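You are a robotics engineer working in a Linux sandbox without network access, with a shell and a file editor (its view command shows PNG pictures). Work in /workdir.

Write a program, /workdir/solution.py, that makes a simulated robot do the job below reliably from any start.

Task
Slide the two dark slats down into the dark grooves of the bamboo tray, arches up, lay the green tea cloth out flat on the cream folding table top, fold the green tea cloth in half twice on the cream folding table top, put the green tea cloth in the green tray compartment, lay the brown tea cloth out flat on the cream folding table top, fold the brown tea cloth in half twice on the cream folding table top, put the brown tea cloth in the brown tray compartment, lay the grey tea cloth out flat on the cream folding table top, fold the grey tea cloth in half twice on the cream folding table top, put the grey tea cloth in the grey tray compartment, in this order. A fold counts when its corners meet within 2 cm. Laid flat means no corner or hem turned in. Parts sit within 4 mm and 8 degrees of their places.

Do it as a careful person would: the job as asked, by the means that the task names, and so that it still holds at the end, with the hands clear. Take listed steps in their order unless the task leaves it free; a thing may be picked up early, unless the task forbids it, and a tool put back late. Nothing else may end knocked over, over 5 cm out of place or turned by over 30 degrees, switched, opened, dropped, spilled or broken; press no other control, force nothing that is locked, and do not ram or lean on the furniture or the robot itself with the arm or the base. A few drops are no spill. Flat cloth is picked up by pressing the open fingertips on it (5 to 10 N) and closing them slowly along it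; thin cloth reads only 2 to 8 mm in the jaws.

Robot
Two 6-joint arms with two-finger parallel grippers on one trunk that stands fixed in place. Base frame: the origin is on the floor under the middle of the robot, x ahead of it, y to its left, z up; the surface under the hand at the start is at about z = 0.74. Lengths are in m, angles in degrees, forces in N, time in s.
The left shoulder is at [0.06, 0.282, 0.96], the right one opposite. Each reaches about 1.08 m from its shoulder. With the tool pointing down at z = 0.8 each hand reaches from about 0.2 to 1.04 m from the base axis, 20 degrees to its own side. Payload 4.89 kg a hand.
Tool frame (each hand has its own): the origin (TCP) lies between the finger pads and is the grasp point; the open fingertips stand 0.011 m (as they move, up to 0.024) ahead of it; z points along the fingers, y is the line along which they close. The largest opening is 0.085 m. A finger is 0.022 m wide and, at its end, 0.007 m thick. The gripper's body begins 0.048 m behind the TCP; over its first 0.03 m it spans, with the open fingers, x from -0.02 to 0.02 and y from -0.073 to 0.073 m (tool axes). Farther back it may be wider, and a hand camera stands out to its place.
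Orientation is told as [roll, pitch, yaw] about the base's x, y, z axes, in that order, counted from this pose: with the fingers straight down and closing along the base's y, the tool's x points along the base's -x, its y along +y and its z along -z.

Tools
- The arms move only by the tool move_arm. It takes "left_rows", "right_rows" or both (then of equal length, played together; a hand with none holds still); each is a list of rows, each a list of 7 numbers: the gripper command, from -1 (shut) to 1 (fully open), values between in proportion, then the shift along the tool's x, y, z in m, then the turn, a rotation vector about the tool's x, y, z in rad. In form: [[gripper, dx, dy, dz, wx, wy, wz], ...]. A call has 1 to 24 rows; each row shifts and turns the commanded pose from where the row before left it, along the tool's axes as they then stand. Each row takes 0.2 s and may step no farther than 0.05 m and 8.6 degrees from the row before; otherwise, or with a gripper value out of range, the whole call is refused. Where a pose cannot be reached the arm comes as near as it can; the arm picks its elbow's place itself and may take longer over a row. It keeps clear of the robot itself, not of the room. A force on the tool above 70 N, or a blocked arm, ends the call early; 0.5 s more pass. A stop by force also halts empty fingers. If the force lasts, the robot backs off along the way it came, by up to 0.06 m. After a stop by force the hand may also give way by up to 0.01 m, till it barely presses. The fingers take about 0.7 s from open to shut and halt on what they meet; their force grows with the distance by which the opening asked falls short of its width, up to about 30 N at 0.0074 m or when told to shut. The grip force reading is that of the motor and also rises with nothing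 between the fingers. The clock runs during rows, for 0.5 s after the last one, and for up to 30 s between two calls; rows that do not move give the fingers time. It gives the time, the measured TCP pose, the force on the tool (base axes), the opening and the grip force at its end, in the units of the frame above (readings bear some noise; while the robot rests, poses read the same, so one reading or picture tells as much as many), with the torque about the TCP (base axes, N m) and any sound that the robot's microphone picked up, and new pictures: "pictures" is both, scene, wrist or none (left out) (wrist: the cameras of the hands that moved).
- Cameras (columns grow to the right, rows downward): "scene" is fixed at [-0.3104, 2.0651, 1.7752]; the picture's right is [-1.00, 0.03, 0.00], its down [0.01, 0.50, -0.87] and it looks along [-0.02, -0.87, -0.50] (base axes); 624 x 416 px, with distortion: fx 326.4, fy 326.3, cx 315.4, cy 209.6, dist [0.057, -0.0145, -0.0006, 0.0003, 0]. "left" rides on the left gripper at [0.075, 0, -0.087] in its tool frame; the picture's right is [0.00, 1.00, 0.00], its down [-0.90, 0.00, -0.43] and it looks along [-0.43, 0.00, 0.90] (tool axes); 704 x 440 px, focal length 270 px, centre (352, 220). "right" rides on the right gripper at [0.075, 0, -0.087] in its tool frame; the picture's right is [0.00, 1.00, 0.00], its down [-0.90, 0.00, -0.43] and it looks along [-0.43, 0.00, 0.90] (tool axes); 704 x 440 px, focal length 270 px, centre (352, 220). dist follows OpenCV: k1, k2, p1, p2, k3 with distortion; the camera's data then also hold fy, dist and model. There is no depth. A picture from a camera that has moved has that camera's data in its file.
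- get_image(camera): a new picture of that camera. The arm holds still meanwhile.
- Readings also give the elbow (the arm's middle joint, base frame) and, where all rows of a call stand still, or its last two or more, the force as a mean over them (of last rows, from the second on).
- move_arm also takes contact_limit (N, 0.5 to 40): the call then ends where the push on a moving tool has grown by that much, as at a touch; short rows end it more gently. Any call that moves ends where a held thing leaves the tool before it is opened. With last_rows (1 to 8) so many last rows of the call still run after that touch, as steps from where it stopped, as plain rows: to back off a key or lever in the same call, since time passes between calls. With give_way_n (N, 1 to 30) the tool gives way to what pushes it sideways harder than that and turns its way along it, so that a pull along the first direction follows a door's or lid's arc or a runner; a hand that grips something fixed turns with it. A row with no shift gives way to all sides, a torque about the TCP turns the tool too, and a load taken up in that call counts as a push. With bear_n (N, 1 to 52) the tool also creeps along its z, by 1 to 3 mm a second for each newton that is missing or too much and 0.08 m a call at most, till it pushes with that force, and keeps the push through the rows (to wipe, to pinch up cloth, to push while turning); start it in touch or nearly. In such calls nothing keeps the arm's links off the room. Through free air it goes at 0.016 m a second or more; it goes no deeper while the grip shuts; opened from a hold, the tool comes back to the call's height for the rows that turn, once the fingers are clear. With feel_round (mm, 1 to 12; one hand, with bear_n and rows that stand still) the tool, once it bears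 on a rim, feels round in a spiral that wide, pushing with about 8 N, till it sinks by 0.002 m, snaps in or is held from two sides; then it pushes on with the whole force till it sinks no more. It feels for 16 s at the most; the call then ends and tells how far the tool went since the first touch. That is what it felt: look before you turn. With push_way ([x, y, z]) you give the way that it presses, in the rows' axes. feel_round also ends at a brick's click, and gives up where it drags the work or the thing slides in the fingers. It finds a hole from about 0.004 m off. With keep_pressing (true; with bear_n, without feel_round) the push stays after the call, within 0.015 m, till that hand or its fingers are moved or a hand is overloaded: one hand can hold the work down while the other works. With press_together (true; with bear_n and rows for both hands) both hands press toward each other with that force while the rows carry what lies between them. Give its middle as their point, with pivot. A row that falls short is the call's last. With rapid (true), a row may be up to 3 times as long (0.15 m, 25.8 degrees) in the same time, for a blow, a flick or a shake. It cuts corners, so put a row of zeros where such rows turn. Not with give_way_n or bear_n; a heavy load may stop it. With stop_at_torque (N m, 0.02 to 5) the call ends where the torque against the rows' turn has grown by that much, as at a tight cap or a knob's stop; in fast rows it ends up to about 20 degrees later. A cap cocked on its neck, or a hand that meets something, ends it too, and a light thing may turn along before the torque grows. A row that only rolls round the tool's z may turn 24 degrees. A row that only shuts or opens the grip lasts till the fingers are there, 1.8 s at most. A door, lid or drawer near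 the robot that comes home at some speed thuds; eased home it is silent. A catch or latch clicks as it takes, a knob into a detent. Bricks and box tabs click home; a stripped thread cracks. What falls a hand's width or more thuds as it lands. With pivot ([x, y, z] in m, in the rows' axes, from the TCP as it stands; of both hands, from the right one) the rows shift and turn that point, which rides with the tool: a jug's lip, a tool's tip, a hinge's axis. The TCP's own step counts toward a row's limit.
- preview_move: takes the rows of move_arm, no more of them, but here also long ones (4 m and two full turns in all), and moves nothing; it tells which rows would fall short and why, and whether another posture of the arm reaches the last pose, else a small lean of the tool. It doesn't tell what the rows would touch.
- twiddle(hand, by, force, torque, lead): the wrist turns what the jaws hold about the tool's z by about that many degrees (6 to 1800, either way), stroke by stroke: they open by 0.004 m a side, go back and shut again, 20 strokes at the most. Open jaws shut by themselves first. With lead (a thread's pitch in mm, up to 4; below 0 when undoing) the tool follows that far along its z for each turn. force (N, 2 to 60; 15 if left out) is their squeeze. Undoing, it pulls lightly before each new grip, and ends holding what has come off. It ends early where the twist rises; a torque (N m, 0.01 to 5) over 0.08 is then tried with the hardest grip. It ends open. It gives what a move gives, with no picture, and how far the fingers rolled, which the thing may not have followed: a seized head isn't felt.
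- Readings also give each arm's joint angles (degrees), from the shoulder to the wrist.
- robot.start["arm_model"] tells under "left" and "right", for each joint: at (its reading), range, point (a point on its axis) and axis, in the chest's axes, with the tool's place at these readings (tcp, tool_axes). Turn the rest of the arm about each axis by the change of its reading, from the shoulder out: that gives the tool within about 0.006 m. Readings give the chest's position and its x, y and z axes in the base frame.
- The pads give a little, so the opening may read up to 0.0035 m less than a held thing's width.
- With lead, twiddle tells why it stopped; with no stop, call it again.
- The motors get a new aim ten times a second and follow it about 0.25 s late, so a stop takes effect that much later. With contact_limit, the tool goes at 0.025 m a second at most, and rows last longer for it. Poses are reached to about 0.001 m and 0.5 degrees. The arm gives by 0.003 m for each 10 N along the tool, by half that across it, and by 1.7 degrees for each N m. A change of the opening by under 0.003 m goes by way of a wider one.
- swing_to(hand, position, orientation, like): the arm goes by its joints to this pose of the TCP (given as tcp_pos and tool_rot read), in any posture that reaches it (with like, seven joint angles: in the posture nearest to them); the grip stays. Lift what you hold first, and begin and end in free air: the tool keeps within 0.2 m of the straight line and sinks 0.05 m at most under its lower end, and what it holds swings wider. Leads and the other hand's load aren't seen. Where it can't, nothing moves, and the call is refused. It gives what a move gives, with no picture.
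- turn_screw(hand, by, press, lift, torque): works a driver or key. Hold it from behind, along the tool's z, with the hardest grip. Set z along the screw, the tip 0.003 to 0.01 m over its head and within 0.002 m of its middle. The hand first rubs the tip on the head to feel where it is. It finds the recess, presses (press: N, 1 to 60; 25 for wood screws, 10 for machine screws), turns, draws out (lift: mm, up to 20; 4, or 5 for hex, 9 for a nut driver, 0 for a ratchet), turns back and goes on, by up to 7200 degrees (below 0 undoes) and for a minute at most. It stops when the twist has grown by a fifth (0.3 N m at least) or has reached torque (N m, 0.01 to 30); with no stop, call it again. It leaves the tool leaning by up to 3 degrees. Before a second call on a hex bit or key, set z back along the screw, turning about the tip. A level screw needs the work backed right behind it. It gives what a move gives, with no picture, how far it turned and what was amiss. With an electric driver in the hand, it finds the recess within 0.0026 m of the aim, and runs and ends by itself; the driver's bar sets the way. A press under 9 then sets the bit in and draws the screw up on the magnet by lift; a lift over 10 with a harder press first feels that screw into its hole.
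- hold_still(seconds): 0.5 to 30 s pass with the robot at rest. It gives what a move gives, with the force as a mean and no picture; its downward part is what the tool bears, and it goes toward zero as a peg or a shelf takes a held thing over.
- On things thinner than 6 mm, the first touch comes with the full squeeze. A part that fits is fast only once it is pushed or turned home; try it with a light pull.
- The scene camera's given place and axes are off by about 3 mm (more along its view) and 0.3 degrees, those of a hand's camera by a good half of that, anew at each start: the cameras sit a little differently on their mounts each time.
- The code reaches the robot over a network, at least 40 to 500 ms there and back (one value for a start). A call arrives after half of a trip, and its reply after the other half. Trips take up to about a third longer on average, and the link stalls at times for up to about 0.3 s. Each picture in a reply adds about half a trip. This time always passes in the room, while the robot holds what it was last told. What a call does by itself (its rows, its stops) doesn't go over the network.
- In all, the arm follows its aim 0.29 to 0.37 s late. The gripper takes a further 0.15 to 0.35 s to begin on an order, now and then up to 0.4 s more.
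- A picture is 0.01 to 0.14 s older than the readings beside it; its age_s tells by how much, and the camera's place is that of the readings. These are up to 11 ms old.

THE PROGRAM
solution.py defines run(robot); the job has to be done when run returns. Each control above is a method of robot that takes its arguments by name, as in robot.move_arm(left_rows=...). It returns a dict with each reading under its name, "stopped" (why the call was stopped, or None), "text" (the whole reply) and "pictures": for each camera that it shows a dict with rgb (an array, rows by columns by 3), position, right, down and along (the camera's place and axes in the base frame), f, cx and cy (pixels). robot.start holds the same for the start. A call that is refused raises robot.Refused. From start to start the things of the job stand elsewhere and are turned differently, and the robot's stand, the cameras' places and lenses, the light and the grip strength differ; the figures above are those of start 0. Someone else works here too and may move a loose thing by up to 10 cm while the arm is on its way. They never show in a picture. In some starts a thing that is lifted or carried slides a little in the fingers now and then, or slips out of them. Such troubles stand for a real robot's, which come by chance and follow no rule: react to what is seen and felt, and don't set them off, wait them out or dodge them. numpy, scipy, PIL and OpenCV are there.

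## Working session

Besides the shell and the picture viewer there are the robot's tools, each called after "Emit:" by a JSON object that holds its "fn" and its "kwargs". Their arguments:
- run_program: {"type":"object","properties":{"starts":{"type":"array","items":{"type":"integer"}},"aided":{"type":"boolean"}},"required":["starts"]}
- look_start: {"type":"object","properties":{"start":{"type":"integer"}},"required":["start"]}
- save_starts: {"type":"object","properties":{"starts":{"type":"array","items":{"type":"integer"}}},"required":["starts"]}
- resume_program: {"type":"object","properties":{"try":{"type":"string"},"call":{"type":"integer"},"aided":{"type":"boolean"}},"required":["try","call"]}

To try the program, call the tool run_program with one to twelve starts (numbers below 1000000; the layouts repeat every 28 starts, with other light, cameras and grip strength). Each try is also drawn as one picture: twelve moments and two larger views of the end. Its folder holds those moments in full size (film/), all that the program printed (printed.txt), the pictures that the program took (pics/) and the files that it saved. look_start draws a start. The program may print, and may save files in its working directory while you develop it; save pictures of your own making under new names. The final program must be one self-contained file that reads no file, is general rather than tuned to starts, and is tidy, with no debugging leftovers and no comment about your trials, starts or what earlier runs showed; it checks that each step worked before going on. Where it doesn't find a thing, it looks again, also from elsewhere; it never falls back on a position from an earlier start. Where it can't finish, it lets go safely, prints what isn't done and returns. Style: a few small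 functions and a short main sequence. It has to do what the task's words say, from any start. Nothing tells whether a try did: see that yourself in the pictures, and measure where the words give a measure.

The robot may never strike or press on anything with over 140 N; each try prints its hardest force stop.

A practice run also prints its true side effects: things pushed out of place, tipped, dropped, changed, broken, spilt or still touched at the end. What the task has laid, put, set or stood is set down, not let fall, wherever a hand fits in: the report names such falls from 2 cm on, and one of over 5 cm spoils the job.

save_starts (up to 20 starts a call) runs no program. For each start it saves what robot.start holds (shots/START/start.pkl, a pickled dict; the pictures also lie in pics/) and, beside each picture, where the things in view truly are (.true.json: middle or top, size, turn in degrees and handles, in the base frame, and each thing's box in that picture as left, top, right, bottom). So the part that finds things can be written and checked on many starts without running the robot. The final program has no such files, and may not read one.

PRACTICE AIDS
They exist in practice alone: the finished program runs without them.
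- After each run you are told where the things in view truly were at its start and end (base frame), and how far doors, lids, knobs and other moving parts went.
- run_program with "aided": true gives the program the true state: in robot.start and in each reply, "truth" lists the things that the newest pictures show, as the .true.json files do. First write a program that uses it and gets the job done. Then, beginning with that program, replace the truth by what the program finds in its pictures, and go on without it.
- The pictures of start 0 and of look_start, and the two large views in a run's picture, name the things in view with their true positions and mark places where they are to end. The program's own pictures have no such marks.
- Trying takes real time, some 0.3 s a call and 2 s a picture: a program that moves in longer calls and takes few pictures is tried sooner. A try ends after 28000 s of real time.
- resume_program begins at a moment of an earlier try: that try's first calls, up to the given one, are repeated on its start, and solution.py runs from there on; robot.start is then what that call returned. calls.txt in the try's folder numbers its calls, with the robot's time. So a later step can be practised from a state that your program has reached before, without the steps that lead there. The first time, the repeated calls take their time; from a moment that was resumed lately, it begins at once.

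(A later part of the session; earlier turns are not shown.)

```bash
cd /workdir; ls; ls dev; wc -l dev/*; cat dev/p0_motion.py
```

```text
__pycache__
brief.py
build.sh
dev
fake.py
faketest.py
ks.py
off.py
old
pics
reach.py
runs
seq.py
sheet.py
shots
solution.py
start0
sub.py
summ.py
v
zoom.py
dbg.py
e1.py
e2.py
e3.py
e4.py
e5.py
e6.py
e7.py
e8.py
e9.py
lib0.py
old_p4.py
p0_motion.py
p1_view.py
p2_scene.py
p3_clothsee.py
p4_cloth.py
p5_fold.py
   55 dev/dbg.py
   28 dev/e1.py
   40 dev/e2.py
   23 dev/e3.py
  140 dev/e4.py
   56 dev/e5.py
   67 dev/e6.py
   11 dev/e7.py
   54 dev/e8.py
   87 dev/e9.py
   96 dev/lib0.py
  215 dev/old_p4.py
  203 dev/p0_motion.py
  140 dev/p1_view.py
   90 dev/p2_scene.py
   78 dev/p3_clothsee.py
  362 dev/p4_cloth.py
   52 dev/p5_fold.py
 1797 total
from itertools import product

import cv2
import numpy as np
from scipy import ndimage, optimize
from scipy.spatial.transform import Rotation

TABLE_Z = 0.74
UP = np.array([0., 0., 1.])
SHOULDER = {'left': np.array([0.06, 0.42, 0.96]), 'right': np.array([0.06, -0.42, 0.96])}
HAND_DOWN = np.diag([-1., 1., -1.])
TIP = 0.024                         # shut fingertips ahead of the TCP
OPEN = 0.085
ARM_SPAN = 0.805                    # shoulder to wrist, short of a straight elbow


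class Trouble(Exception):
    """A step cannot be finished."""


# ---------------------------------------------------------------- geometry
# A pose is [x, y, z, yaw, lean x, lean y]: the place of the shut fingertips, the turn
# of the hand about the vertical and the lean of the fingers from it, in degrees.

def heading(degrees):
    return np.array([np.cos(np.radians(degrees)), np.sin(np.radians(degrees))])


def bearing(v):
    return np.degrees(np.arctan2(v[1], v[0]))


def wrap(degrees, period=360):
    return (degrees + period / 2) % period - period / 2


def unit(v):
    return v / max(np.linalg.norm(v), 1e-9)


def dist(a, b):
    return np.linalg.norm(np.asarray(a)[:2] - np.asarray(b)[:2])


def pose(xy, height, yaw, lean=(0, 0)):
    return np.array([xy[0], xy[1], TABLE_Z + height, yaw, lean[0], lean[1]], float)


def raised(p, by):
    return p + [0, 0, by, 0, 0, 0]


def axes(p):
    lean, turn = (cv2.Rodrigues(np.radians(v))[0] for v in ([p[5], -p[4], 0.], [0., 0., p[3]]))
    return lean @ turn @ HAND_DOWN


def tcp(p):
    return p[:3] - TIP * axes(p)[:, 2]


def wrist(hand, p):
    """The direction of the arm's plane, and the place of the wrist's first joint."""
    z = axes(p)[:, 2]
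    middle = p[:3] - (0.242 + TIP) * z
    way = middle - SHOULDER[hand]
    offset = np.degrees(np.arcsin(min(1, 0.134 / np.hypot(*way[:2]))))
    azimuth = bearing(way) + (offset if hand == 'left' else -offset)
    out = np.append(heading(azimuth), 0)
    return azimuth, middle - 0.1 * unit(out * -z[2] + UP * (z @ out))


def arm_plane(hand, p):
    """The direction of the arm's plane, and the wrist's distance from the shoulder in it."""
    azimuth, joint = wrist(hand, p)
    joint = joint - SHOULDER[hand]
    return azimuth, np.hypot(joint[:2] @ heading(azimuth), joint[2])


def balls(hand, p, gap):
    """Middles and radii of balls that cover the hand, its camera and its wrist."""
    finger = [(gap / 2 + 0.003, -0.012, 0.012), (gap / 2 + 0.005, -0.032, 0.014), (gap / 2 + 0.012, -0.055, 0.02),
              (0.04, -0.09, 0.03)]
    local = np.array([(0, side * y, z, radius) for side in (1, -1) for y, z, radius in finger]
                     + [(0.075, 0, -0.115, 0.038), (0, 0, -0.13, 0.05), (0, 0, -0.19, 0.05), (0, 0, -0.26, 0.055)])
    return np.vstack([p[:3] + local[:, :3] @ axes(p).T, wrist(hand, p)[1]]), np.append(local[:, 3], 0.055)


def room_between(poses, gap):
    (a, ra), (b, rb) = (balls(hand, poses[hand], gap) for hand in SHOULDER)
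    return (np.linalg.norm(a[:, None] - b, axis=2) - ra[:, None] - rb).min()


def reaches(hand, p):
    azimuth, span = arm_plane(hand, p)
    return span <= ARM_SPAN + 1e-3 and abs(p[3] - azimuth) < 172


def in_reach(hand, p):
    """The pose with the fingers leaning outward as far as the arm needs to get there."""
    p = np.array(p, float)
    out = unit(p[:2] - SHOULDER[hand][:2])
    while arm_plane(hand, p)[1] > ARM_SPAN:
        if p[4:] @ out < (45 if p[2] < TABLE_Z + 0.05 else 55):
            p[4:] += out
        else:
            p[:2] -= 0.002 * out
    azimuth = arm_plane(hand, p)[0]
    p[3] = np.clip(p[3], azimuth - 171, azimuth + 171)
    return p


# ---------------------------------------------------------------- arms

class Arms:
    """Turns poses into rows of move_arm and keeps the newest readings."""

    def __init__(self, robot):
        self.robot, self.reply = robot, robot.start
        self.aim = {hand: np.zeros(6) for hand in SHOULDER}
        self.aim = {hand: self.where(hand) for hand in SHOULDER}
        self.gap = {hand: self.width(hand) if self.width(hand) > 0.012 else 0. for hand in SHOULDER}
        self.calls = 0  #dbg

    def where(self, hand):
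        turn = Rotation.from_euler('xyz', self.reply[hand + '_tool_rot'], degrees=True)
        z = -turn.apply(UP)
        lean = unit(z[:2]) * np.degrees(np.arccos(np.clip(-z[2], -1, 1)))
        yaw = (Rotation.from_rotvec([-lean[1], lean[0], 0], degrees=True) * turn).as_rotvec(degrees=True)[2]
        yaw = self.aim[hand][3] + wrap(yaw - self.aim[hand][3])
        return np.r_[self.reply[hand + '_tcp_pos'] + TIP * z, yaw, lean]

    def force(self, hand):
        return np.array(self.reply[hand + '_ft_force'])

    def width(self, hand):
        return self.reply[hand + '_width']

    def picture(self, hand):
        self.calls += 1  #dbg
        return self.robot.get_image(camera=hand)['pictures'][hand]

    def play(self, paths, gaps=None, rest=0, **options):
        """Runs one pose a row for each hand; gaps are the openings, one or one a row. False if stopped."""
        paths = {hand: list(path) + [path[-1]] * rest for hand, path in paths.items()}
        count = len(next(iter(paths.values())))
        gaps = {hand: np.broadcast_to((gaps or {}).get(hand, self.gap[hand]), count) for hand in paths}
        for first in range(0, count, 24):
            rows = {}
            for hand, path in paths.items():
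                rows[hand + '_rows'] = []
                for p, gap in zip(path[first:first + 24], gaps[hand][first:]):
                    was = axes(self.aim[hand]).T
                    row = np.r_[np.clip(2 * gap / OPEN - 1, -1, 1), was @ (tcp(p) - tcp(self.aim[hand])),
                                Rotation.from_matrix(was @ axes(p)).as_rotvec()]
                    rows[hand + '_rows'].append(row.tolist())
                    self.aim[hand], self.gap[hand] = np.array(p), gap
            t0, s0 = time.time(), self.reply['time_s']  #dbg
            self.reply = self.robot.move_arm(**rows, **options)
            log_call(self, paths, rows, t0, s0)  #dbg
            off = {hand: np.linalg.norm(self.where(hand)[:3] - self.aim[hand][:3]) for hand in paths}
            failed = self.reply['stopped'] or (max(off.values()) > 0.02 and 'bear_n' not in options)
            for hand in paths:
                settled = rest and first + 24 >= count and np.linalg.norm(self.force(hand)) < 2.5
                if failed or 'bear_n' in options or (settled and off[hand] > 0.002):
                    self.aim[hand] = self.where(hand)
            if failed:
                return False
        return True

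    def move(self, ways, gaps=None, step=0.045, turn=8., **options):
        """Takes each hand through its list of poses, both in step."""
        paths = {hand: [self.aim[hand]] for hand in ways}
        for goals in zip(*ways.values()):
            ends = {hand: (paths[hand][-1], in_reach(hand, goal)) for hand, goal in zip(ways, goals)}
            count = max(int(max(np.linalg.norm(tcp(b) - tcp(a)) / step, np.linalg.norm(b[3:] - a[3:]) / turn)) + 1
                        for a, b in ends.values())
            for hand, (a, b) in ends.items():
                paths[hand] += [in_reach(hand, a + (b - a) * k / count) for k in range(1, count + 1)]
        limit = (0.14, 24) if options.get('rapid') else (0.048, 8.3)
        rows = {hand: [] for hand in ways}
        for k in range(1, len(next(iter(paths.values())))):
            parts = max(int(max(np.linalg.norm(tcp(p[k]) - tcp(p[k - 1])) / limit[0],
                                np.linalg.norm(p[k][3:] - p[k - 1][3:]) / limit[1])) + 1 for p in paths.values())
            for hand, p in paths.items():
                rows[hand] += list(np.linspace(p[k - 1], p[k], parts + 1)[1:])
        return self.play(rows, gaps, **options)

    def travel(self, goals, gaps=None, clear=0.11):
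        """Brings empty hands to their poses, over everything that stands on the table."""
        ways = {}
        for hand, goal in goals.items():
            here = self.aim[hand]
            ways[hand] = [raised(p, max(0, TABLE_Z + clear - p[2])) for p in (here, goal)]
        for _ in range(2):
            if any(self.aim[hand][2] < TABLE_Z + clear - 0.005 for hand in goals):
                self.move({hand: way[:1] for hand, way in ways.items()})
            if self.move({hand: way[1:] for hand, way in ways.items()}, gaps, step=0.07, turn=17, rapid=True, rest=2):
                return True
        return False

    def grip(self, hands, gap):
        self.play({hand: [self.aim[hand]] for hand in hands}, {hand: gap for hand in hands})
```

```bash
cd /workdir; cat dev/p1_view.py dev/p2_scene.py
```

```text
# ---------------------------------------------------------------- pictures

CAMERA_PLACE = np.array([0.075, 0, -0.087])
OWN_FINGERS = np.array([[0, 440], [0, 385], [70, 335], [165, 322], [190, 305], [226, 248], [266, 248], [266, 300],
                        [240, 365], [250, 400], [280, 372], [424, 372], [454, 400], [464, 365], [438, 300],
                        [438, 248], [478, 248], [514, 305], [539, 322], [634, 335], [704, 385], [704, 440]])

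# Red and blue against green, as logarithms, with the table top as white.
TINTS = {'cream': (0, 0), 'green': (-0.36, -0.25), 'brown': (0.37, -0.17), 'grey': (-0.05, 0.105), 'blue': (-0.27, 0.25),
         'bamboo': (0.2, -0.47)}


def project(pic, points):
    rel = points - pic['position']
    depth = np.maximum(rel @ pic['along'], 1e-3)
    return np.stack([pic['cx'] + pic['f'] * (rel @ pic['right']) / depth,
                     pic['cy'] + pic['f'] * (rel @ pic['down']) / depth], -1) - 0.5


def viewpoint(hand, xy, height, yaw, tilt=-10):
    """The pose from which the camera, that high, has xy in the middle of the picture's free part."""
    p = pose((0, 0), 0, yaw, tilt * heading(yaw))
    camera = np.append(xy - height * np.tan(np.radians(tilt + 10)) * heading(yaw), TABLE_Z + height)
    p[:3] = camera - axes(p) @ (CAMERA_PLACE - TIP * UP)
    while arm_plane(hand, p)[1] > ARM_SPAN:
        p[:2] -= 0.005 * unit(p[:2] - SHOULDER[hand][:2])
    return p


def hidden(pic, arms, hand):
    """The pixels that the hand's own open fingers and the other hand cover."""
    mask = cv2.fillPoly(np.zeros(pic['rgb'].shape[:2], np.uint8), [OWN_FINGERS], 1)
    other = 'left' if hand == 'right' else 'right'
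    p, half = arms.where(other), arms.width(other) / 2
    blocks = [((-0.014, 0.014), (-half - 0.012, half + 0.012), (-0.04, 0.002)),
              ((-0.022, 0.022), (-0.075, 0.075), (-0.11, -0.045)),
              ((-0.06, 0.06), (-0.07, 0.07), (-0.34, -0.11)),
              ((0.03, 0.105), (-0.03, 0.03), (-0.16, -0.095))]
    for block in blocks:
        corners = p[:3] + np.stack(np.meshgrid(*block), -1).reshape(-1, 3) @ axes(p).T
        corners = corners[(corners - pic['position']) @ pic['along'] > 0.02]
        if len(corners) > 2:
            cv2.fillConvexPoly(mask, cv2.convexHull(project(pic, corners).astype(np.int32)), 1)
    return mask


class Plan:
    """A picture redrawn as a map of a level plane, with the base's x to the right and y downward."""

    def __init__(self, pic, covered, centre, half, height=0.002, cell=0.001):
        self.origin, self.cell = np.asarray(centre)[:2] - half, cell
        steps = np.arange(int(2 * half / cell)) * cell
        self.xy = self.origin + np.stack(np.meshgrid(steps, steps), -1)
        pixels = project(pic, np.dstack([self.xy, np.full(self.xy.shape[:2], TABLE_Z + height)])).astype(np.float32)
        self.rgb = cv2.remap(np.asarray(pic['rgb'], np.float32), pixels, None, cv2.INTER_LINEAR)
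        self.seen = cv2.remap(1 - covered, pixels, None, cv2.INTER_NEAREST) > 0
        light = np.log(cv2.GaussianBlur(self.rgb, (0, 0), 0.7) + 3)
        level = light.min(2)
        shade = light - np.median(light[self.seen & (level >= np.percentile(level[self.seen], 88))], 0)
        self.dark, self.hue = -shade.mean(2), shade[..., ::2] - shade[..., 1:2]

    def tint(self, name):
        """The cells whose colour is nearer to that one than to the others."""
        nearest = np.argmin([np.linalg.norm(self.hue - np.float32(tint), axis=2) for tint in TINTS.values()], 0)
        return self.seen & (nearest == list(TINTS).index(name))

    def dyed(self, name):
        """The cells that have more of that colour than of the table's."""
        tint = np.float32(TINTS[name])
        return self.seen & (cv2.GaussianBlur(self.hue @ tint / (tint @ tint), (0, 0), 1) > 0.45)

    def at(self, layer, xy):
        cells = (np.asarray(xy) - self.origin) / self.cell
        return ndimage.map_coordinates(layer, [cells[..., 1].ravel(), cells[..., 0].ravel()],
                                       order=1).reshape(cells.shape[:-1])

    def outline(self, mask):
        contours = cv2.findContours(mask.astype(np.uint8), cv2.RETR_EXTERNAL, cv2.CHAIN_APPROX_NONE)[0]
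        return self.origin + max(contours, key=cv2.contourArea)[:, 0] * self.cell


class Box:
    """A level rectangle: its middle, the bearing of its first side and its two sizes."""

    def __init__(self, centre, angle, size):
        self.centre, self.angle, self.size = np.array(centre[:2], float), angle, np.array(size, float)
        self.axes = np.array([heading(angle), heading(angle + 90)])

    def place(self, first, second):
        return self.centre + np.multiply.outer(first, self.axes[0]) + np.multiply.outer(second, self.axes[1])

    def local(self, xy):
        return (xy - self.centre) @ self.axes.T

    def holds(self, xy, margin=0.):
        return np.all(np.abs(self.local(xy)) < self.size / 2 + margin, -1)


def box_round(points, angle):
    """The smallest box round the points, with its first side within 45 degrees of the angle."""
    angle += wrap(cv2.minAreaRect((points * 1000).astype(np.float32))[2] - angle, 90)
    frame = Box((0, 0), angle, (0, 0))
    low, high = frame.local(points).min(0), frame.local(points).max(0)
    return Box(frame.place(*(low + high) / 2), angle, high - low)


def disc(radius):
    return cv2.getStructuringElement(cv2.MORPH_ELLIPSE, (2 * radius + 1, 2 * radius + 1))


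def grown(mask, radius):
    return cv2.dilate(mask.astype(np.uint8), disc(radius)) > 0


def largest(mask):
    labels, count = ndimage.label(mask)
    return labels == 1 + np.argmax(np.bincount(labels.ravel())[1:]) if count else mask > 0


def blob(mask, bridge, speck=1):
    """The largest patch of the mask, with specks left out and gaps bridged, by radii in cells."""
    mask = cv2.morphologyEx(mask.astype(np.uint8), cv2.MORPH_OPEN, disc(speck))
    return largest(cv2.morphologyEx(mask, cv2.MORPH_CLOSE, disc(bridge)))


def cluster(mask, reach, speck=1):
    """The largest group of patches that lie within twice that many cells of each other."""
    mask = cv2.morphologyEx(mask.astype(np.uint8), cv2.MORPH_OPEN, disc(speck))
    return largest(ndimage.distance_transform_edt(1 - mask) < reach) & (mask > 0)


def look(arms, hand, xy, height, yaw, half, level=0.002, cell=0.001, others=None):
    """The plan round xy, at that level over the table, from a camera that high."""
    arms.travel({hand: viewpoint(hand, xy, height, yaw), **(others or {})}, {hand: OPEN})
    pic = arms.picture(hand)
    plan = Plan(pic, hidden(pic, arms, hand), xy, half, level, cell)
    plan.name = keep(hand, pic=pic, cov=np.packbits(hidden(pic, arms, hand)), args=(xy, half, level, cell))  #dbg
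    return plan


# ---------------------------------------------------------------- the basket

BASKET = (0.155, 0.52)
RIM = 0.035                         # its height


def plan_work(scene):
    """Picks the place to fold at, where both hands reach, and the basket's two places: on it and aside."""
    table, tray = scene.table, scene.tray
    wall, front = table.local(tray.centre)[0] + tray.size[0] / 2, table.size[1] / 2
    scene.spot = Box(table.place(wall + 0.06 + SIDE / 2, front - 0.07 - SIDE / 2), table.angle, (SIDE, SIDE))
    scene.near, scene.aside = (Box(table.place(wall + gap + BASKET[0] / 2, front - 0.02 - BASKET[1] / 2), table.angle, BASKET)
                               for gap in (0.055, 0.44))
    scene.shelf = Box(table.place(wall - 0.1, 0), table.angle, (0.2, table.size[1]))
    scene.park = {'left': pose(scene.spot.place(0.2, 0.17), 0.22, table.angle - 180),
                  'right': pose(scene.spot.place(-0.3, -0.08), 0.13, table.angle)}


def find_basket(arms, scene, xy):
    """Looks at the basket from above, and again from over its middle if it lies elsewhere."""
    for _ in range(4):
        plan = look(arms, 'left', xy, 0.46, scene.table.angle - 180, 0.36, RIM, 0.0015)
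        blue = cluster(plan.tint('blue') & scene.table.holds(plan.xy, 0.03), 40)
        if blue.any():
            basket = box_round(plan.xy[blue], scene.table.angle)
            log(plan.name, 'basket', scene.table.local(basket.centre), basket.angle, basket.size)  #dbg
            if np.allclose(basket.size, BASKET, atol=0.02) and dist(basket.centre, xy) < 0.06:
                scene.basket = basket
                return plan
            xy = basket.centre
    raise Trouble('the basket is not to be seen')


def slide_basket(arms, scene, goal, side, along=0.13):
    """Takes the basket by its left (1) or right (-1) wall and slides it over the table to that box."""
    for _ in range(4):
        plan = find_basket(arms, scene, scene.basket.centre)
        if dist(scene.basket.centre, goal.centre) < 0.025 and abs(scene.basket.angle - goal.angle) < 5:
            return plan
        grips = [pose(box.place(side * (BASKET[0] / 2 - 0.002), along), RIM - 0.016, box.angle - 90)
                 for box in (scene.basket, goal)]
        arms.travel({'left': grips[0]}, {'left': 0.02})
        if arms.move({'left': [raised(grips[0], 0.03), grips[0]]}, step=0.03):
            arms.grip(['left'], 0)
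            if holding(arms, ['left']):
                arms.move({'left': grips[1:]}, step=0.025, turn=2)
                scene.basket = goal
            arms.grip(['left'], 0.02)
    raise Trouble('the basket cannot be slid')


def corner_pose(scene, tip):
    """The right hand's pose for pinching up that corner inside the basket, or None."""
    basket = scene.basket
    inward = np.sign(basket.axes @ heading(tip.inward))
    place = basket.local(tip.xy) + inward * (0.014, 0.024)
    if abs(place[1]) < BASKET[1] / 2 - 0.045:
        xy = basket.place(np.clip(place[0], -0.052, 0.052), place[1])
        return next((p for p in (raised(tilted(xy, basket.angle, tilt), 0.004) for tilt in range(0, 20, 3))
                     if reaches('right', p)), None)


def take_from_basket(arms, scene, plan):
    """Pinches up the cloth by its plainest corner; gives the bearing from that corner into the cloth."""
    cells = blob(plan.tint(scene.colour) & scene.basket.holds(plan.xy, -0.004), 6, 2)
    if cells.sum() * plan.cell ** 2 < 0.002:
        return None
    plan = look(arms, 'right', plan.xy[cells].mean(0), 0.3, scene.basket.angle, 0.2, 0.005, others={'left': scene.park['left']})
    cloth = Cloth(plan, plan.tint(scene.colour) & scene.basket.holds(plan.xy, -0.004))
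    if cloth.outline is None:
        return None
    tips = cloth.sharp_points()
    for tip in sorted(tips, key=lambda tip: 0.05 * RANDOM.normal() - tip.score):
        goal = corner_pose(scene, tip)
        if goal is not None:
            draw(plan.name, cloth, [goal], tips); log(plan.name, 'fetch', scene.colour, tip.score)  #dbg
            return tip.inward if pinch(arms, {'right': goal}, gap=0.03) else None


def fetch(arms, scene):
    """Lifts the cloth out of the basket, slides the basket aside and draws the cloth out on the table."""
    for _ in range(4):
        inward = take_from_basket(arms, scene, slide_basket(arms, scene, scene.near, -1, ALONG[0]))
        if inward is not None:
            ends = hang(arms, scene, 'right', inward)
            slide_basket(arms, scene, scene.aside, -1, ALONG[1])
            return drag(arms, scene, 'right', ends)
    raise Trouble(f'the {scene.colour} cloth does not come out of the basket')
```

```bash
cd /workdir; cat dev/p3_clothsee.py
```

```text
# ---------------------------------------------------------------- seeing cloth

SIDE = 0.245                        # of a tea cloth
STRIPE = 0.0175                     # from a hem to the stripe along it


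class Tip:
    """A point of a cloth's outline; score tells how much it looks like a corner of the cloth itself."""

    def __init__(self, index, xy, inward, angle):
        self.index, self.xy, self.inward, self.angle = index, xy, inward, angle
        self.score, self.held = 0., False


class Cloth:
    """What one picture shows of a cloth, given the cells that have its colour."""

    def __init__(self, plan, cells):
        self.plan, self.mask = plan, ndimage.binary_fill_holes(blob(cells, 7, 2))
        self.area = self.mask.sum() * plan.cell ** 2
        self.outline = plan.outline(self.mask) if self.area > 0.002 else None
        self.depth = cv2.distanceTransform(self.mask.astype(np.uint8), cv2.DIST_L2, 5) * plan.cell
        if self.outline is not None:
            ridges = cv2.morphologyEx(-plan.dark, cv2.MORPH_TOPHAT, disc(7))
            self.stripes = np.clip(ridges / np.percentile(ridges[self.mask], 95) * 2 - 0.4, 0, 1)

    def corner_fit(self, xy, inward):
        """How well the picture of a corner, with its stripe, fits near that place and bearing."""
        run = np.arange(0.006, 0.043, 0.004)
        beside = lambda *offsets: np.array([[(a, b) for a in run] for b in offsets])
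        edges = [np.concatenate([beside(b), beside(b)[..., ::-1]]) for b in (0.004, -0.004)]
        shifts = np.stack(np.meshgrid(*[np.arange(-0.004, 0.0041, 0.002)] * 2), -1).reshape(-1, 1, 1, 2)
        best = (0, inward)
        for handed, turn, spread in product((1, -1), range(-15, 16, 5), (39, 45, 51)):
            frame = np.array([heading(inward + turn - spread * handed), heading(inward + turn + spread * handed)])
            read = lambda layer, lines: self.plan.at(layer, xy + shifts + lines @ frame)
            inside, outside = (read(self.depth, lines).clip(0, 0.001).mean((1, 2)) * 1000 for lines in edges)
            stripe = read(self.stripes, beside(STRIPE - 0.002, STRIPE + 0.002)).max(1).mean(1)
            plain = 1 - read(self.stripes, beside(0.006, STRIPE + 0.011, STRIPE + 0.02)).mean((1, 2))
            best = max(best, ((inside ** 3 * (1 - outside) ** 2 * stripe ** 2 * plain ** 3).max(), inward + turn))
        return best

    def point(self, index):
        back, ahead = (self.outline[(index + k) % len(self.outline)] - self.outline[index] for k in (-18, 18))
        angle = (bearing(ahead) - bearing(back)) % 360
        return Tip(index, self.outline[index], bearing(back) + angle / 2, angle)

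    def sharp_points(self):
        points = [self.point(k) for k in range(len(self.outline))]
        angles = np.array([point.angle + 1e-6 * point.index for point in points])
        tips = [points[k] for k in np.flatnonzero(angles == ndimage.minimum_filter1d(angles, 31, mode='wrap'))
                if angles[k] < 135]
        for tip in tips:
            tip.score, tip.inward = self.corner_fit(tip.xy, tip.inward)
        return tips

    def corners(self, angle):
        """The box round the cloth, and the points of the outline that lie farthest into its corners, in turn."""
        box = box_round(self.outline, angle)
        return box, [self.point(np.argmax(self.outline @ heading(box.angle + turn))) for turn in (135, 45, -45, -135)]

    def arc(self, a, b):
        """The shorter stretch of the outline between two of its points."""
        low, high = sorted((a.index, b.index))
        return min(self.outline[low:high + 1], np.vstack([self.outline[high:], self.outline[:low + 1]]), key=len)

    def bow(self, a, b):
        """How far the outline strays from the straight line between two of its points."""
        return np.abs((self.arc(a, b) - a.xy) @ heading(bearing(b.xy - a.xy) + 90)).max()

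    def pinch_place(self, xy, across, gap, inset):
        """The place nearest to xy at which both open fingertips, closing along across, stand on cloth."""
        places = xy + np.stack(np.meshgrid(*[np.arange(-0.05, 0.051, 0.0015)] * 2), -1).reshape(-1, 2)
        reach = (gap / 2 + 0.0035) * heading(across)
        depth = np.minimum(*(self.plan.at(self.depth, places + side * reach) for side in (1, -1)))
        return places[np.argmin(np.linalg.norm(places - xy, axis=1) + 20 * np.maximum(0, inset - depth))]
```

```bash
cd /workdir; cat dev/p4_cloth.py
```

```text
# ---------------------------------------------------------------- handling cloth

PINCH = 0.035                       # the opening with which cloth is pinched up
INSET = 0.007                       # of the fingertips from its edge
HOLDING = 0.0012                    # the least opening with cloth in the jaws
RIM = 0.035                         # height of the basket
RANDOM = np.random.default_rng(0)


def clear_of(box, height, hand, p, gap):
    middles, radii = balls(hand, p, gap)
    aside = np.linalg.norm(np.maximum(0, np.abs(box.local(middles[:, :2])) - box.size / 2), axis=1)
    above = middles[:, 2] - TABLE_Z
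    return np.all((np.hypot(aside, np.maximum(0, above - height)) > radii + 0.002) & (above > radii - 0.004))


def tilted(xy, yaw, tilt):
    """The pose in which both fingertips touch the table at xy, leaning that far along their width."""
    edge = 0.011 * np.sign(tilt) * min(1, abs(tilt) / 10)
    return pose(xy + edge * np.cos(np.radians(tilt)) * heading(yaw), edge * np.sin(np.radians(tilt)), yaw,
                tilt * heading(yaw))


def table_pose(scene, hand, xy, yaw):
    """The most upright pose with that yaw whose two fingertips touch the table at xy, or None."""
    outward = np.sign(heading(yaw) @ (xy - SHOULDER[hand][:2]))
    for tilt in outward * np.arange(0, 40, 3):
        p = tilted(xy, yaw, tilt)
        if reaches(hand, raised(p, 0.01)):
            return p if clear_of(scene.basket, RIM, hand, p, PINCH + 0.006) else None


def table_poses(scene, hand, place, ridge):
    """(cost, pose) for each way round in which the hand can pinch up a ridge of nearly that bearing."""
    found = []
    for yaw in wrap(ridge, 180) + np.array([-180, 0, 180]):
        options = [(np.inf, None)]
        for turn in sorted(range(-60, 61, 10), key=abs):
            p = table_pose(scene, hand, place(yaw + turn), yaw + turn) if abs(turn) / 2 < options[-1][0] else None
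            if p is not None and abs(turn) / 2 + np.hypot(*p[4:]) < options[-1][0]:
                options.append((abs(turn) / 2 + np.hypot(*p[4:]), p))
        found += options[1:][-1:]
    return found


def tip_poses(scene, hand, cloth, tip, ridge):
    return table_poses(scene, hand, lambda yaw: cloth.pinch_place(tip.xy, yaw + 90, PINCH, INSET), ridge)


def shifted(p, by, height=0.):
    return p + np.r_[by, height, 0, 0, 0]


def holding(arms, hands):
    return [hand for hand in hands if arms.width(hand) > HOLDING]


def press(arms, gaps, slides, force):
    """Keeps the fingertips pressed on the table while they open or shut and slide by these steps."""
    paths = {hand: [arms.aim[hand] + np.r_[step, 0, 0.1 * (k % 2), 0, 0] for k, step in enumerate(steps)]
             for hand, steps in slides.items()}
    arms.play(paths, dict.fromkeys(paths, gaps), bear_n=force)


def approach(arms, goals, gap):
    arms.travel(goals, dict.fromkeys(goals, gap), clear=0.07)
    arms.move({hand: [raised(p, 0.025), raised(p, 0.004)] for hand, p in goals.items()}, step=0.03)


def give(goals, hand):
    """The way in which a closing hand yields towards the other one, so that the cloth between them isn't stretched."""
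    line = unit(np.mean([p[:2] for p in goals.values()], 0) - goals[hand][:2])
    return line * abs(line @ heading(goals[hand][3] + 90))


def pinch(arms, goals, inward=None, gap=None, force=7):
    """Presses the open fingertips on the cloth and closes them slowly; gives the hands that then hold it."""
    gap = gap or PINCH
    approach(arms, goals, gap)
    empty = list(goals)
    for retry in range(3):
        if retry:
            arms.play({hand: [arms.aim[hand]] * 3 for hand in empty}, dict.fromkeys(empty, gap))
            deeper = {hand: 0.004 * retry * heading(inward[hand]) if inward else (0, 0) for hand in empty}
            arms.move({hand: [shifted(goals[hand], deeper[hand], height) for height in (0.02, 0.004)] for hand in empty})
        gaps = np.r_[[gap] * 4, np.linspace(gap, 0, int(gap / 0.004)), 0, 0]
        closed = 0.3 * (gap - np.r_[gap, gap, gaps[:-2]])
        press(arms, gaps, {hand: np.outer(closed, give(goals, hand)) for hand in empty}, min(10, force + 1.5 * retry))
        arms.move({hand: [raised(arms.aim[hand], 0.025)] for hand in empty}, rest=1)
        log('pinch', retry, {h: round(arms.width(h) * 1000, 1) for h in empty})  #dbg
        empty = [hand for hand in goals if arms.width(hand) <= HOLDING]
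        if not empty:
            break
    return holding(arms, goals)


def lay_path(end, way, length):
    """The slope along which hanging cloth is lowered, so that it trails behind the hand."""
    slope = [(length + 0.025, length + 0.02), (length - 0.01, length - 0.015), (0.48 * length, 0.52 * length),
             (0.025, 0.04), (-0.004, 0.018), (0, 0.004)]
    return [shifted(end, -back * way, height) for back, height in slope]


def lay(arms, ends, way, length):
    paths = {hand: lay_path(end, way, length) for hand, end in ends.items()}
    if any(np.linalg.norm(in_reach(hand, path[0]) - arms.aim[hand]) > 2 for hand, path in paths.items()):
        if not arms.move({hand: path[:1] for hand, path in paths.items()}):
            return False
    return arms.move(paths, step=0.03)


def let_go(arms, hands, gap=0.035):
    arms.play({hand: [raised(arms.aim[hand], 0.002)] * 4 for hand in hands}, dict.fromkeys(hands, gap))


def smooth_out(arms, hands):
    """Opens the fingers along the cloth, which spreads what they had pinched up."""
    gaps = np.r_[0, 0, 0, np.linspace(0, PINCH + 0.008, 7)[1:], [PINCH + 0.008] * 2]
    held = {hand: arms.aim[hand] for hand in hands}
    press(arms, gaps, {hand: np.outer(np.r_[0, 0, gaps[:-2]] / -2, give(held, hand)) for hand in hands}, 2.5)


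def put_down(arms, scene):
    """Lowers whatever the hands still hold on to the free part of the table."""
    hands = [hand for hand in holding(arms, SHOULDER) if arms.gap[hand] == 0]
    if len(hands) == 1:
        drag(arms, scene, hands[0])
    elif hands:
        arms.move({hand: [pose(arms.aim[hand], 0.012, arms.aim[hand][3], arms.aim[hand][4:])] for hand in hands})
        let_go(arms, hands)


def drag(arms, scene, hand, length=0.3, place=(-0.075, -0.12)):
    """Lifts the cloth by one hand and lays it out aslant, the held point where the right hand can take it."""
    other = 'left' if hand == 'right' else 'right'
    arms.travel({other: scene.park[other]}, {other: PINCH})
    way = scene.spot.angle - (125 if hand == 'left' else 112)
    end = pose(scene.spot.place(*place), 0.002, way + 180 * (hand == 'right'))
    up = arms.aim[hand].copy()
    up[2] = TABLE_Z + length
    laid = arms.move({hand: [up]}) and lay(arms, {hand: end}, heading(way), length)
    let_go(arms, [hand])
    return [end[:2]] if laid else []


def laid_poses(scene, held, sense):
    """Where the two hands end if they lay the cloth down towards the table's front (1) or its back (-1)."""
    span, turn = dist(*held.values()), scene.spot.angle - wrap(bearing(held['left'] - held['right']) - 90) - 90
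    first = scene.spot.place(0.02 - SIDE / 2, sense * (SIDE / 2 - 0.025) - 0.01)
    return {hand: pose(first + along * scene.spot.axes[0], 0.001, held[hand][3] + turn)
            for hand, along in (('right', 0), ('left', span))}


def swing(arms, ends, height):
    """Takes the two hands up and over to their poses, keeping the distance between them."""
    held = dict(arms.aim)
    span, angle = dist(*held.values()), bearing(held['left'] - held['right'])
    turn = wrap(bearing(ends['left'] - ends['right']) - angle)
    ways = {hand: [raised(p, height)] for hand, p in held.items()}
    for share in np.linspace(0.25, 1, 4):
        right, left = (ways[hand][0] + share * (ends[hand] - ways[hand][0]) for hand in ('right', 'left'))
        left[:2] = right[:2] + span * heading(angle + share * turn)
        ways['right'].append(right)
        ways['left'].append(left)
    return arms.move(ways)


def spread(arms, scene, sense):
    """With the cloth in both hands: lifts it, pulls its upper edge taut and lays it down."""
    way, along = sense * scene.spot.axes[1], scene.spot.axes[0]
    ends = laid_poses(scene, arms.aim, sense)
    log('sense', sense, [round(wrap(p[3] - scene.spot.angle, 180)) for p in ends.values()])  #dbg
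    if not swing(arms, {hand: lay_path(end, way, SIDE - 0.01)[0] for hand, end in ends.items()}, 0.16):
        return None
    span = dist(*arms.aim.values())
    if (arms.force('right') - arms.force('left'))[:2] @ along < 4:
        arms.move({'left': [shifted(arms.aim['left'], (0.33 - span) * along)], 'right': [arms.aim['right']]},
                  step=0.005, contact_limit=2.5)
    if len(holding(arms, SHOULDER)) < 2:
        return None
    span = dist(arms.where('left'), arms.where('right')) - 0.008
    if SHAKE: snap(arms)  #dbg
    log('span', span)  #dbg
    ends['left'][:2] = ends['right'][:2] + span * along
    if not lay(arms, ends, way, SIDE - 0.03 if span < SIDE - 0.01 else SIDE - 0.01):
        return None
    smooth_out(arms, ends)
    return ends


def look_at_cloth(arms, scene, xy=None, height=0.46):
    xy = scene.spot.place(0.025, 0) if xy is None else xy
    for _ in range(2):
        plan = look(arms, 'left', xy, height, scene.spot.angle - 180, 0.3, others={'right': scene.park['right']})
        free = scene.table.holds(plan.xy, -0.004) & (scene.basket.local(plan.xy)[..., 0] > scene.basket.size[0] / 2)
        cloth = Cloth(plan, free, scene.colour)
        pickle.dump({k: vars(getattr(scene, k)) for k in ('table', 'basket', 'spot')} | {'colour': scene.colour}, open(plan.name + '.scene', 'wb'))  #dbg
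        draw(plan.name, cloth); log(plan.name, 'area', cloth.area / SIDE ** 2)  #dbg
        if cloth.outline is None or plan.seen[grown(cloth.mask, 4)].all():
            break
        xy, height = box_round(cloth.outline, 0).centre + 0.02 * scene.spot.axes[0], 0.52
    return cloth


def pair_worth(cloth, a, b):
    """How much nearer to flat the cloth comes if it is lifted by these two points."""
    span = dist(a.xy, b.xy)
    hem = np.clip(2 - cloth.bow(a, b) / 0.015, 0, 1) * max(a.score, b.score)
    whole = np.clip((span - 0.7 * SIDE) / (0.2 * SIDE), 0, 1)
    return (1.3 * max(a.trust, b.trust) + 0.8 * min(a.trust, b.trust) + 0.25 * (max(a.angle, b.angle) < 135)
            + hem * (0.2 + whole) + 2 * min(span, SIDE - 0.03) / SIDE - 40 * max(0, span - SIDE - 0.02))


def pair_poses(scene, cloth, tips, flip):
    """The hands' poses for lifting the cloth by these tips, and the sense in which it is then laid; or None."""
    across = heading(bearing(tips['left'].xy - tips['right'].xy) - 90)
    sense = np.sign((cloth.plan.xy[cloth.mask].mean(0) - tips['right'].xy) @ across) * (-1 if flip else 1)
    options = []
    for (cost, right), (more, left) in product(*(tip_poses(scene, hand, cloth, tips[hand], bearing(across)) for hand in ('right', 'left'))):
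        goals = {'right': right, 'left': left}
        ends = laid_poses(scene, goals, sense)
        room = min(room_between(goals, PINCH), room_between(ends, 0.) + 0.01)
        if room > 0.005 and all(abs(p[3] - arm_plane(hand, p)[0]) < 165 for hand, p in ends.items()):
            options.append((cost + more - 200 * min(room, 0.04) + 0.03 * (abs(right[3] - 45) + abs(left[3] + 135)), goals))
    return (min(options, key=lambda option: option[0])[1], sense) if options else None


def choose_pair(scene, cloth, tips, whim, flip):
    """The best two points to lift the cloth by, with pair_poses; whim adds chance to the choice."""
    others = [cloth.point(k) for k in range(0, len(cloth.outline), 25)]
    luck = {tip: whim * RANDOM.normal() for tip in tips + others}
    pairs = sorted(((pair_worth(cloth, a, b) + luck[a] + luck[b], a, b) for k, a in enumerate(tips)
                    for b in tips[:k] + others if dist(a.xy, b.xy) > 0.13), key=lambda pair: -pair[0])
    for worth, a, b in pairs[:25]:
        taken = dict(zip(('right', 'left'), (a, b) if (b.xy - a.xy) @ heading(scene.spot.angle + 45) > 0 else (b, a)))
        found = worth > max(2.2, pairs[0][0] - 1.5) and pair_poses(scene, cloth, taken, flip)
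        if found:
            log('pair', worth, pairs[0][0], [(round(float(t.score), 2), round(t.angle)) for t in taken.values()], found[1])  #dbg
            return (taken, *found)


def lift_by_one(arms, scene, cloth, tips, whim):
    for tip in sorted(tips, key=lambda tip: whim * RANDOM.normal() - tip.trust + tip.angle / 500):
        for hand in SHOULDER:
            options = tip_poses(scene, hand, cloth, tip, tip.inward + 90 * (tip.angle < 68))
            if options:
                goal = min(options, key=lambda option: option[0] + 0.03 * abs(option[1][3] - arms.aim[hand][3]))[1]
                draw(cloth.plan.name, cloth, [goal], tips); log('single', hand, tip.score)  #dbg
                if hand == 'right':
                    arms.travel({'left': scene.park['left']})
                if pinch(arms, {hand: goal}, {hand: tip.inward}):
                    ends = drag(arms, scene, hand)
                    return ends if tip.trust > 0.5 else []
                return []
    raise Trouble('the cloth lies out of reach')


def lift_by_two(arms, scene, taken, goals, sense):
    inward = {hand: tip.inward for hand, tip in taken.items()}
    ends = len(pinch(arms, goals, inward)) == 2 and spread(arms, scene, sense)
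    if not ends:
        put_down(arms, scene)
    return [ends[hand][:2] for hand in goals if taken[hand].trust > 0.5] if ends else []


def edge_poses(scene, places):
    """Poses at these two places, with the fingers closing across the line between them and the cameras outward."""
    angle = bearing(places['left'] - places['right'])
    goals = {hand: table_pose(scene, hand, xy, angle - 180 * (hand == 'left')) for hand, xy in places.items()}
    return None if any(p is None for p in goals.values()) else goals


def pull_straight(arms, scene, cloth, sense):
    """Draws the cloth along by the corners that lie opposite its laid edge, which unrolls what is turned under."""
    box, corners = cloth.corners(scene.spot.angle)
    pair = (corners[3], corners[2]) if sense > 0 else (corners[0], corners[1])
    goals = edge_poses(scene, {hand: tip.xy + 0.022 * heading(tip.inward) for hand, tip in zip(('right', 'left'), pair)})
    if goals:
        draw(cloth.plan.name, cloth, list(goals.values())); log('pull')  #dbg
        approach(arms, goals, 0.)
        steps = np.r_[0, 0, 0, np.linspace(0, 1, 7)]
        press(arms, 0., {hand: np.outer(steps, box.place(side * 0.003, -sense * 0.05) - box.centre)
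                         for hand, side in (('right', -1), ('left', 1))}, 3)


def bad_corners(cloth, angle, slack=0.):
    """The numbers of the corners that are turned in or crumpled, the worst first."""
    box, corners = cloth.corners(angle)
    middle = cloth.plan.xy[cloth.mask].mean(0)
    bad = [k for k, tip in enumerate(corners) if tip.angle > 106 + 6 * slack or dist(tip.xy, middle) < 0.625 * SIDE
           or cloth.corner_fit(tip.xy, tip.inward)[0] < 0.85 - 0.2 * slack]
    return sorted(bad, key=lambda k: dist(corners[k].xy, middle))


def wipe_corner(arms, scene, cloth, k, unroll=False):
    """Pins the cloth down and strokes that corner outward."""
    box, corners = cloth.corners(scene.spot.angle)
    goal = corners[k - 1].xy + corners[k - 3].xy - corners[k - 2].xy
    inward = unit(corners[k - 2].xy - goal)
    steps = np.arange(-0.02, 0.1, 0.001)
    cut = steps[np.argmax(cloth.plan.at(cloth.depth, goal + np.outer(steps, inward)) > 0.001)]
    start = cut + max(0.025, 0.6 * cut + 0.008)
    if unroll: start = cut + 0.012  #dbg
    wiper, pin = ('right', 'left') if k in (0, 3) else ('left', 'right')
    goals = edge_poses(scene, {wiper: goal + start * inward, pin: corners[k - 2].xy - 0.04 * inward})
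    if goals:
        draw(cloth.plan.name, cloth, list(goals.values())); log('unroll' if unroll else 'wipe', k, cut)  #dbg
        approach(arms, goals, 0.)
        shares = np.r_[0, 0, 0, np.linspace(0, 1, 8)]
        if unroll: return press(arms, 0., dict.fromkeys(goals, np.outer(shares, 0.06 * np.sign(inward @ box.axes[1]) * box.axes[1])), 4)  #dbg
        press(arms, 0., {wiper: np.outer(shares, -(start + 0.005) * inward), pin: np.outer(shares, (0, 0))}, 3)


def is_flat(cloth, angle, slack):
    box, corners = cloth.corners(angle)
    sides = [dist(corners[k].xy, corners[k - 1].xy) for k in range(4)]
    log('flat?', np.array(sides), np.array([c.angle for c in corners]).round(), box.size, box.angle)  #dbg
    return (cloth.area > (0.945 - 0.015 * slack) * SIDE ** 2 and min(sides) > SIDE - 0.018 - 0.002 * slack
            and not bad_corners(cloth, angle, slack))


def flatten(arms, scene):
    """Lifts and lays the cloth by ever better points till it lies flat; gives what is then seen of it."""
    known, best, stale, close_calls, unflipped, touches = [], 0, 0, 0, 2, []
    for _ in range(40):
        cloth = look_at_cloth(arms, scene)
        if cloth.outline is None:
            return None
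        share = cloth.area / SIDE ** 2
        if is_flat(cloth, scene.spot.angle, min(1, close_calls / 6)):
            return cloth
        if arms.reply['time_s'] > EASY and share > 0.85: return cloth  #dbg
        check_time(arms)  #dbg
        stale, best = 0 if share > best + 0.03 else stale + 1, max(best, share)
        close_calls += share > 0.9
        bad = bad_corners(cloth, scene.spot.angle) if share > 0.82 else []
        while touches and touches[0] != 'pull' and not bad:
            touches.pop(0)
        if touches and share > 0.82:
            known, touch = [], touches.pop(0)
            if touch == 'pull':
                pull_straight(arms, scene, cloth, sense)
            else:
                wipe_corner(arms, scene, cloth, bad[0], touch == 'unroll')
            continue
        tips = cloth.sharp_points()
        for tip in tips:
            if any(dist(tip.xy, xy) < 0.045 for xy in known):
                tip.trust = max(tip.score, 0.6)
        whim = 0.12 * max(0, stale - 1) * (share < 0.8)
        flip = unflipped >= 2 and 0.72 < share < 0.94 and stale > 0
        global SHAKE; SHAKE = share > 0.72  #dbg
        choice = whim < 0.5 and choose_pair(scene, cloth, tips, whim, flip)
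        if choice:
            draw(cloth.plan.name, cloth, list(choice[1].values()), tips); log('FLIP' * int(flip))  #dbg
            known, sense = lift_by_two(arms, scene, *choice), choice[2]
            touches, unflipped = ['wipe', 'wipe', 'pull'] if flip else ['pull', 'wipe', 'unroll'], 0 if flip else unflipped + 1
        else:
            known, touches, best, stale = lift_by_one(arms, scene, cloth, tips, whim), [], 0, 0
    raise Trouble('the cloth does not come to lie flat')
```

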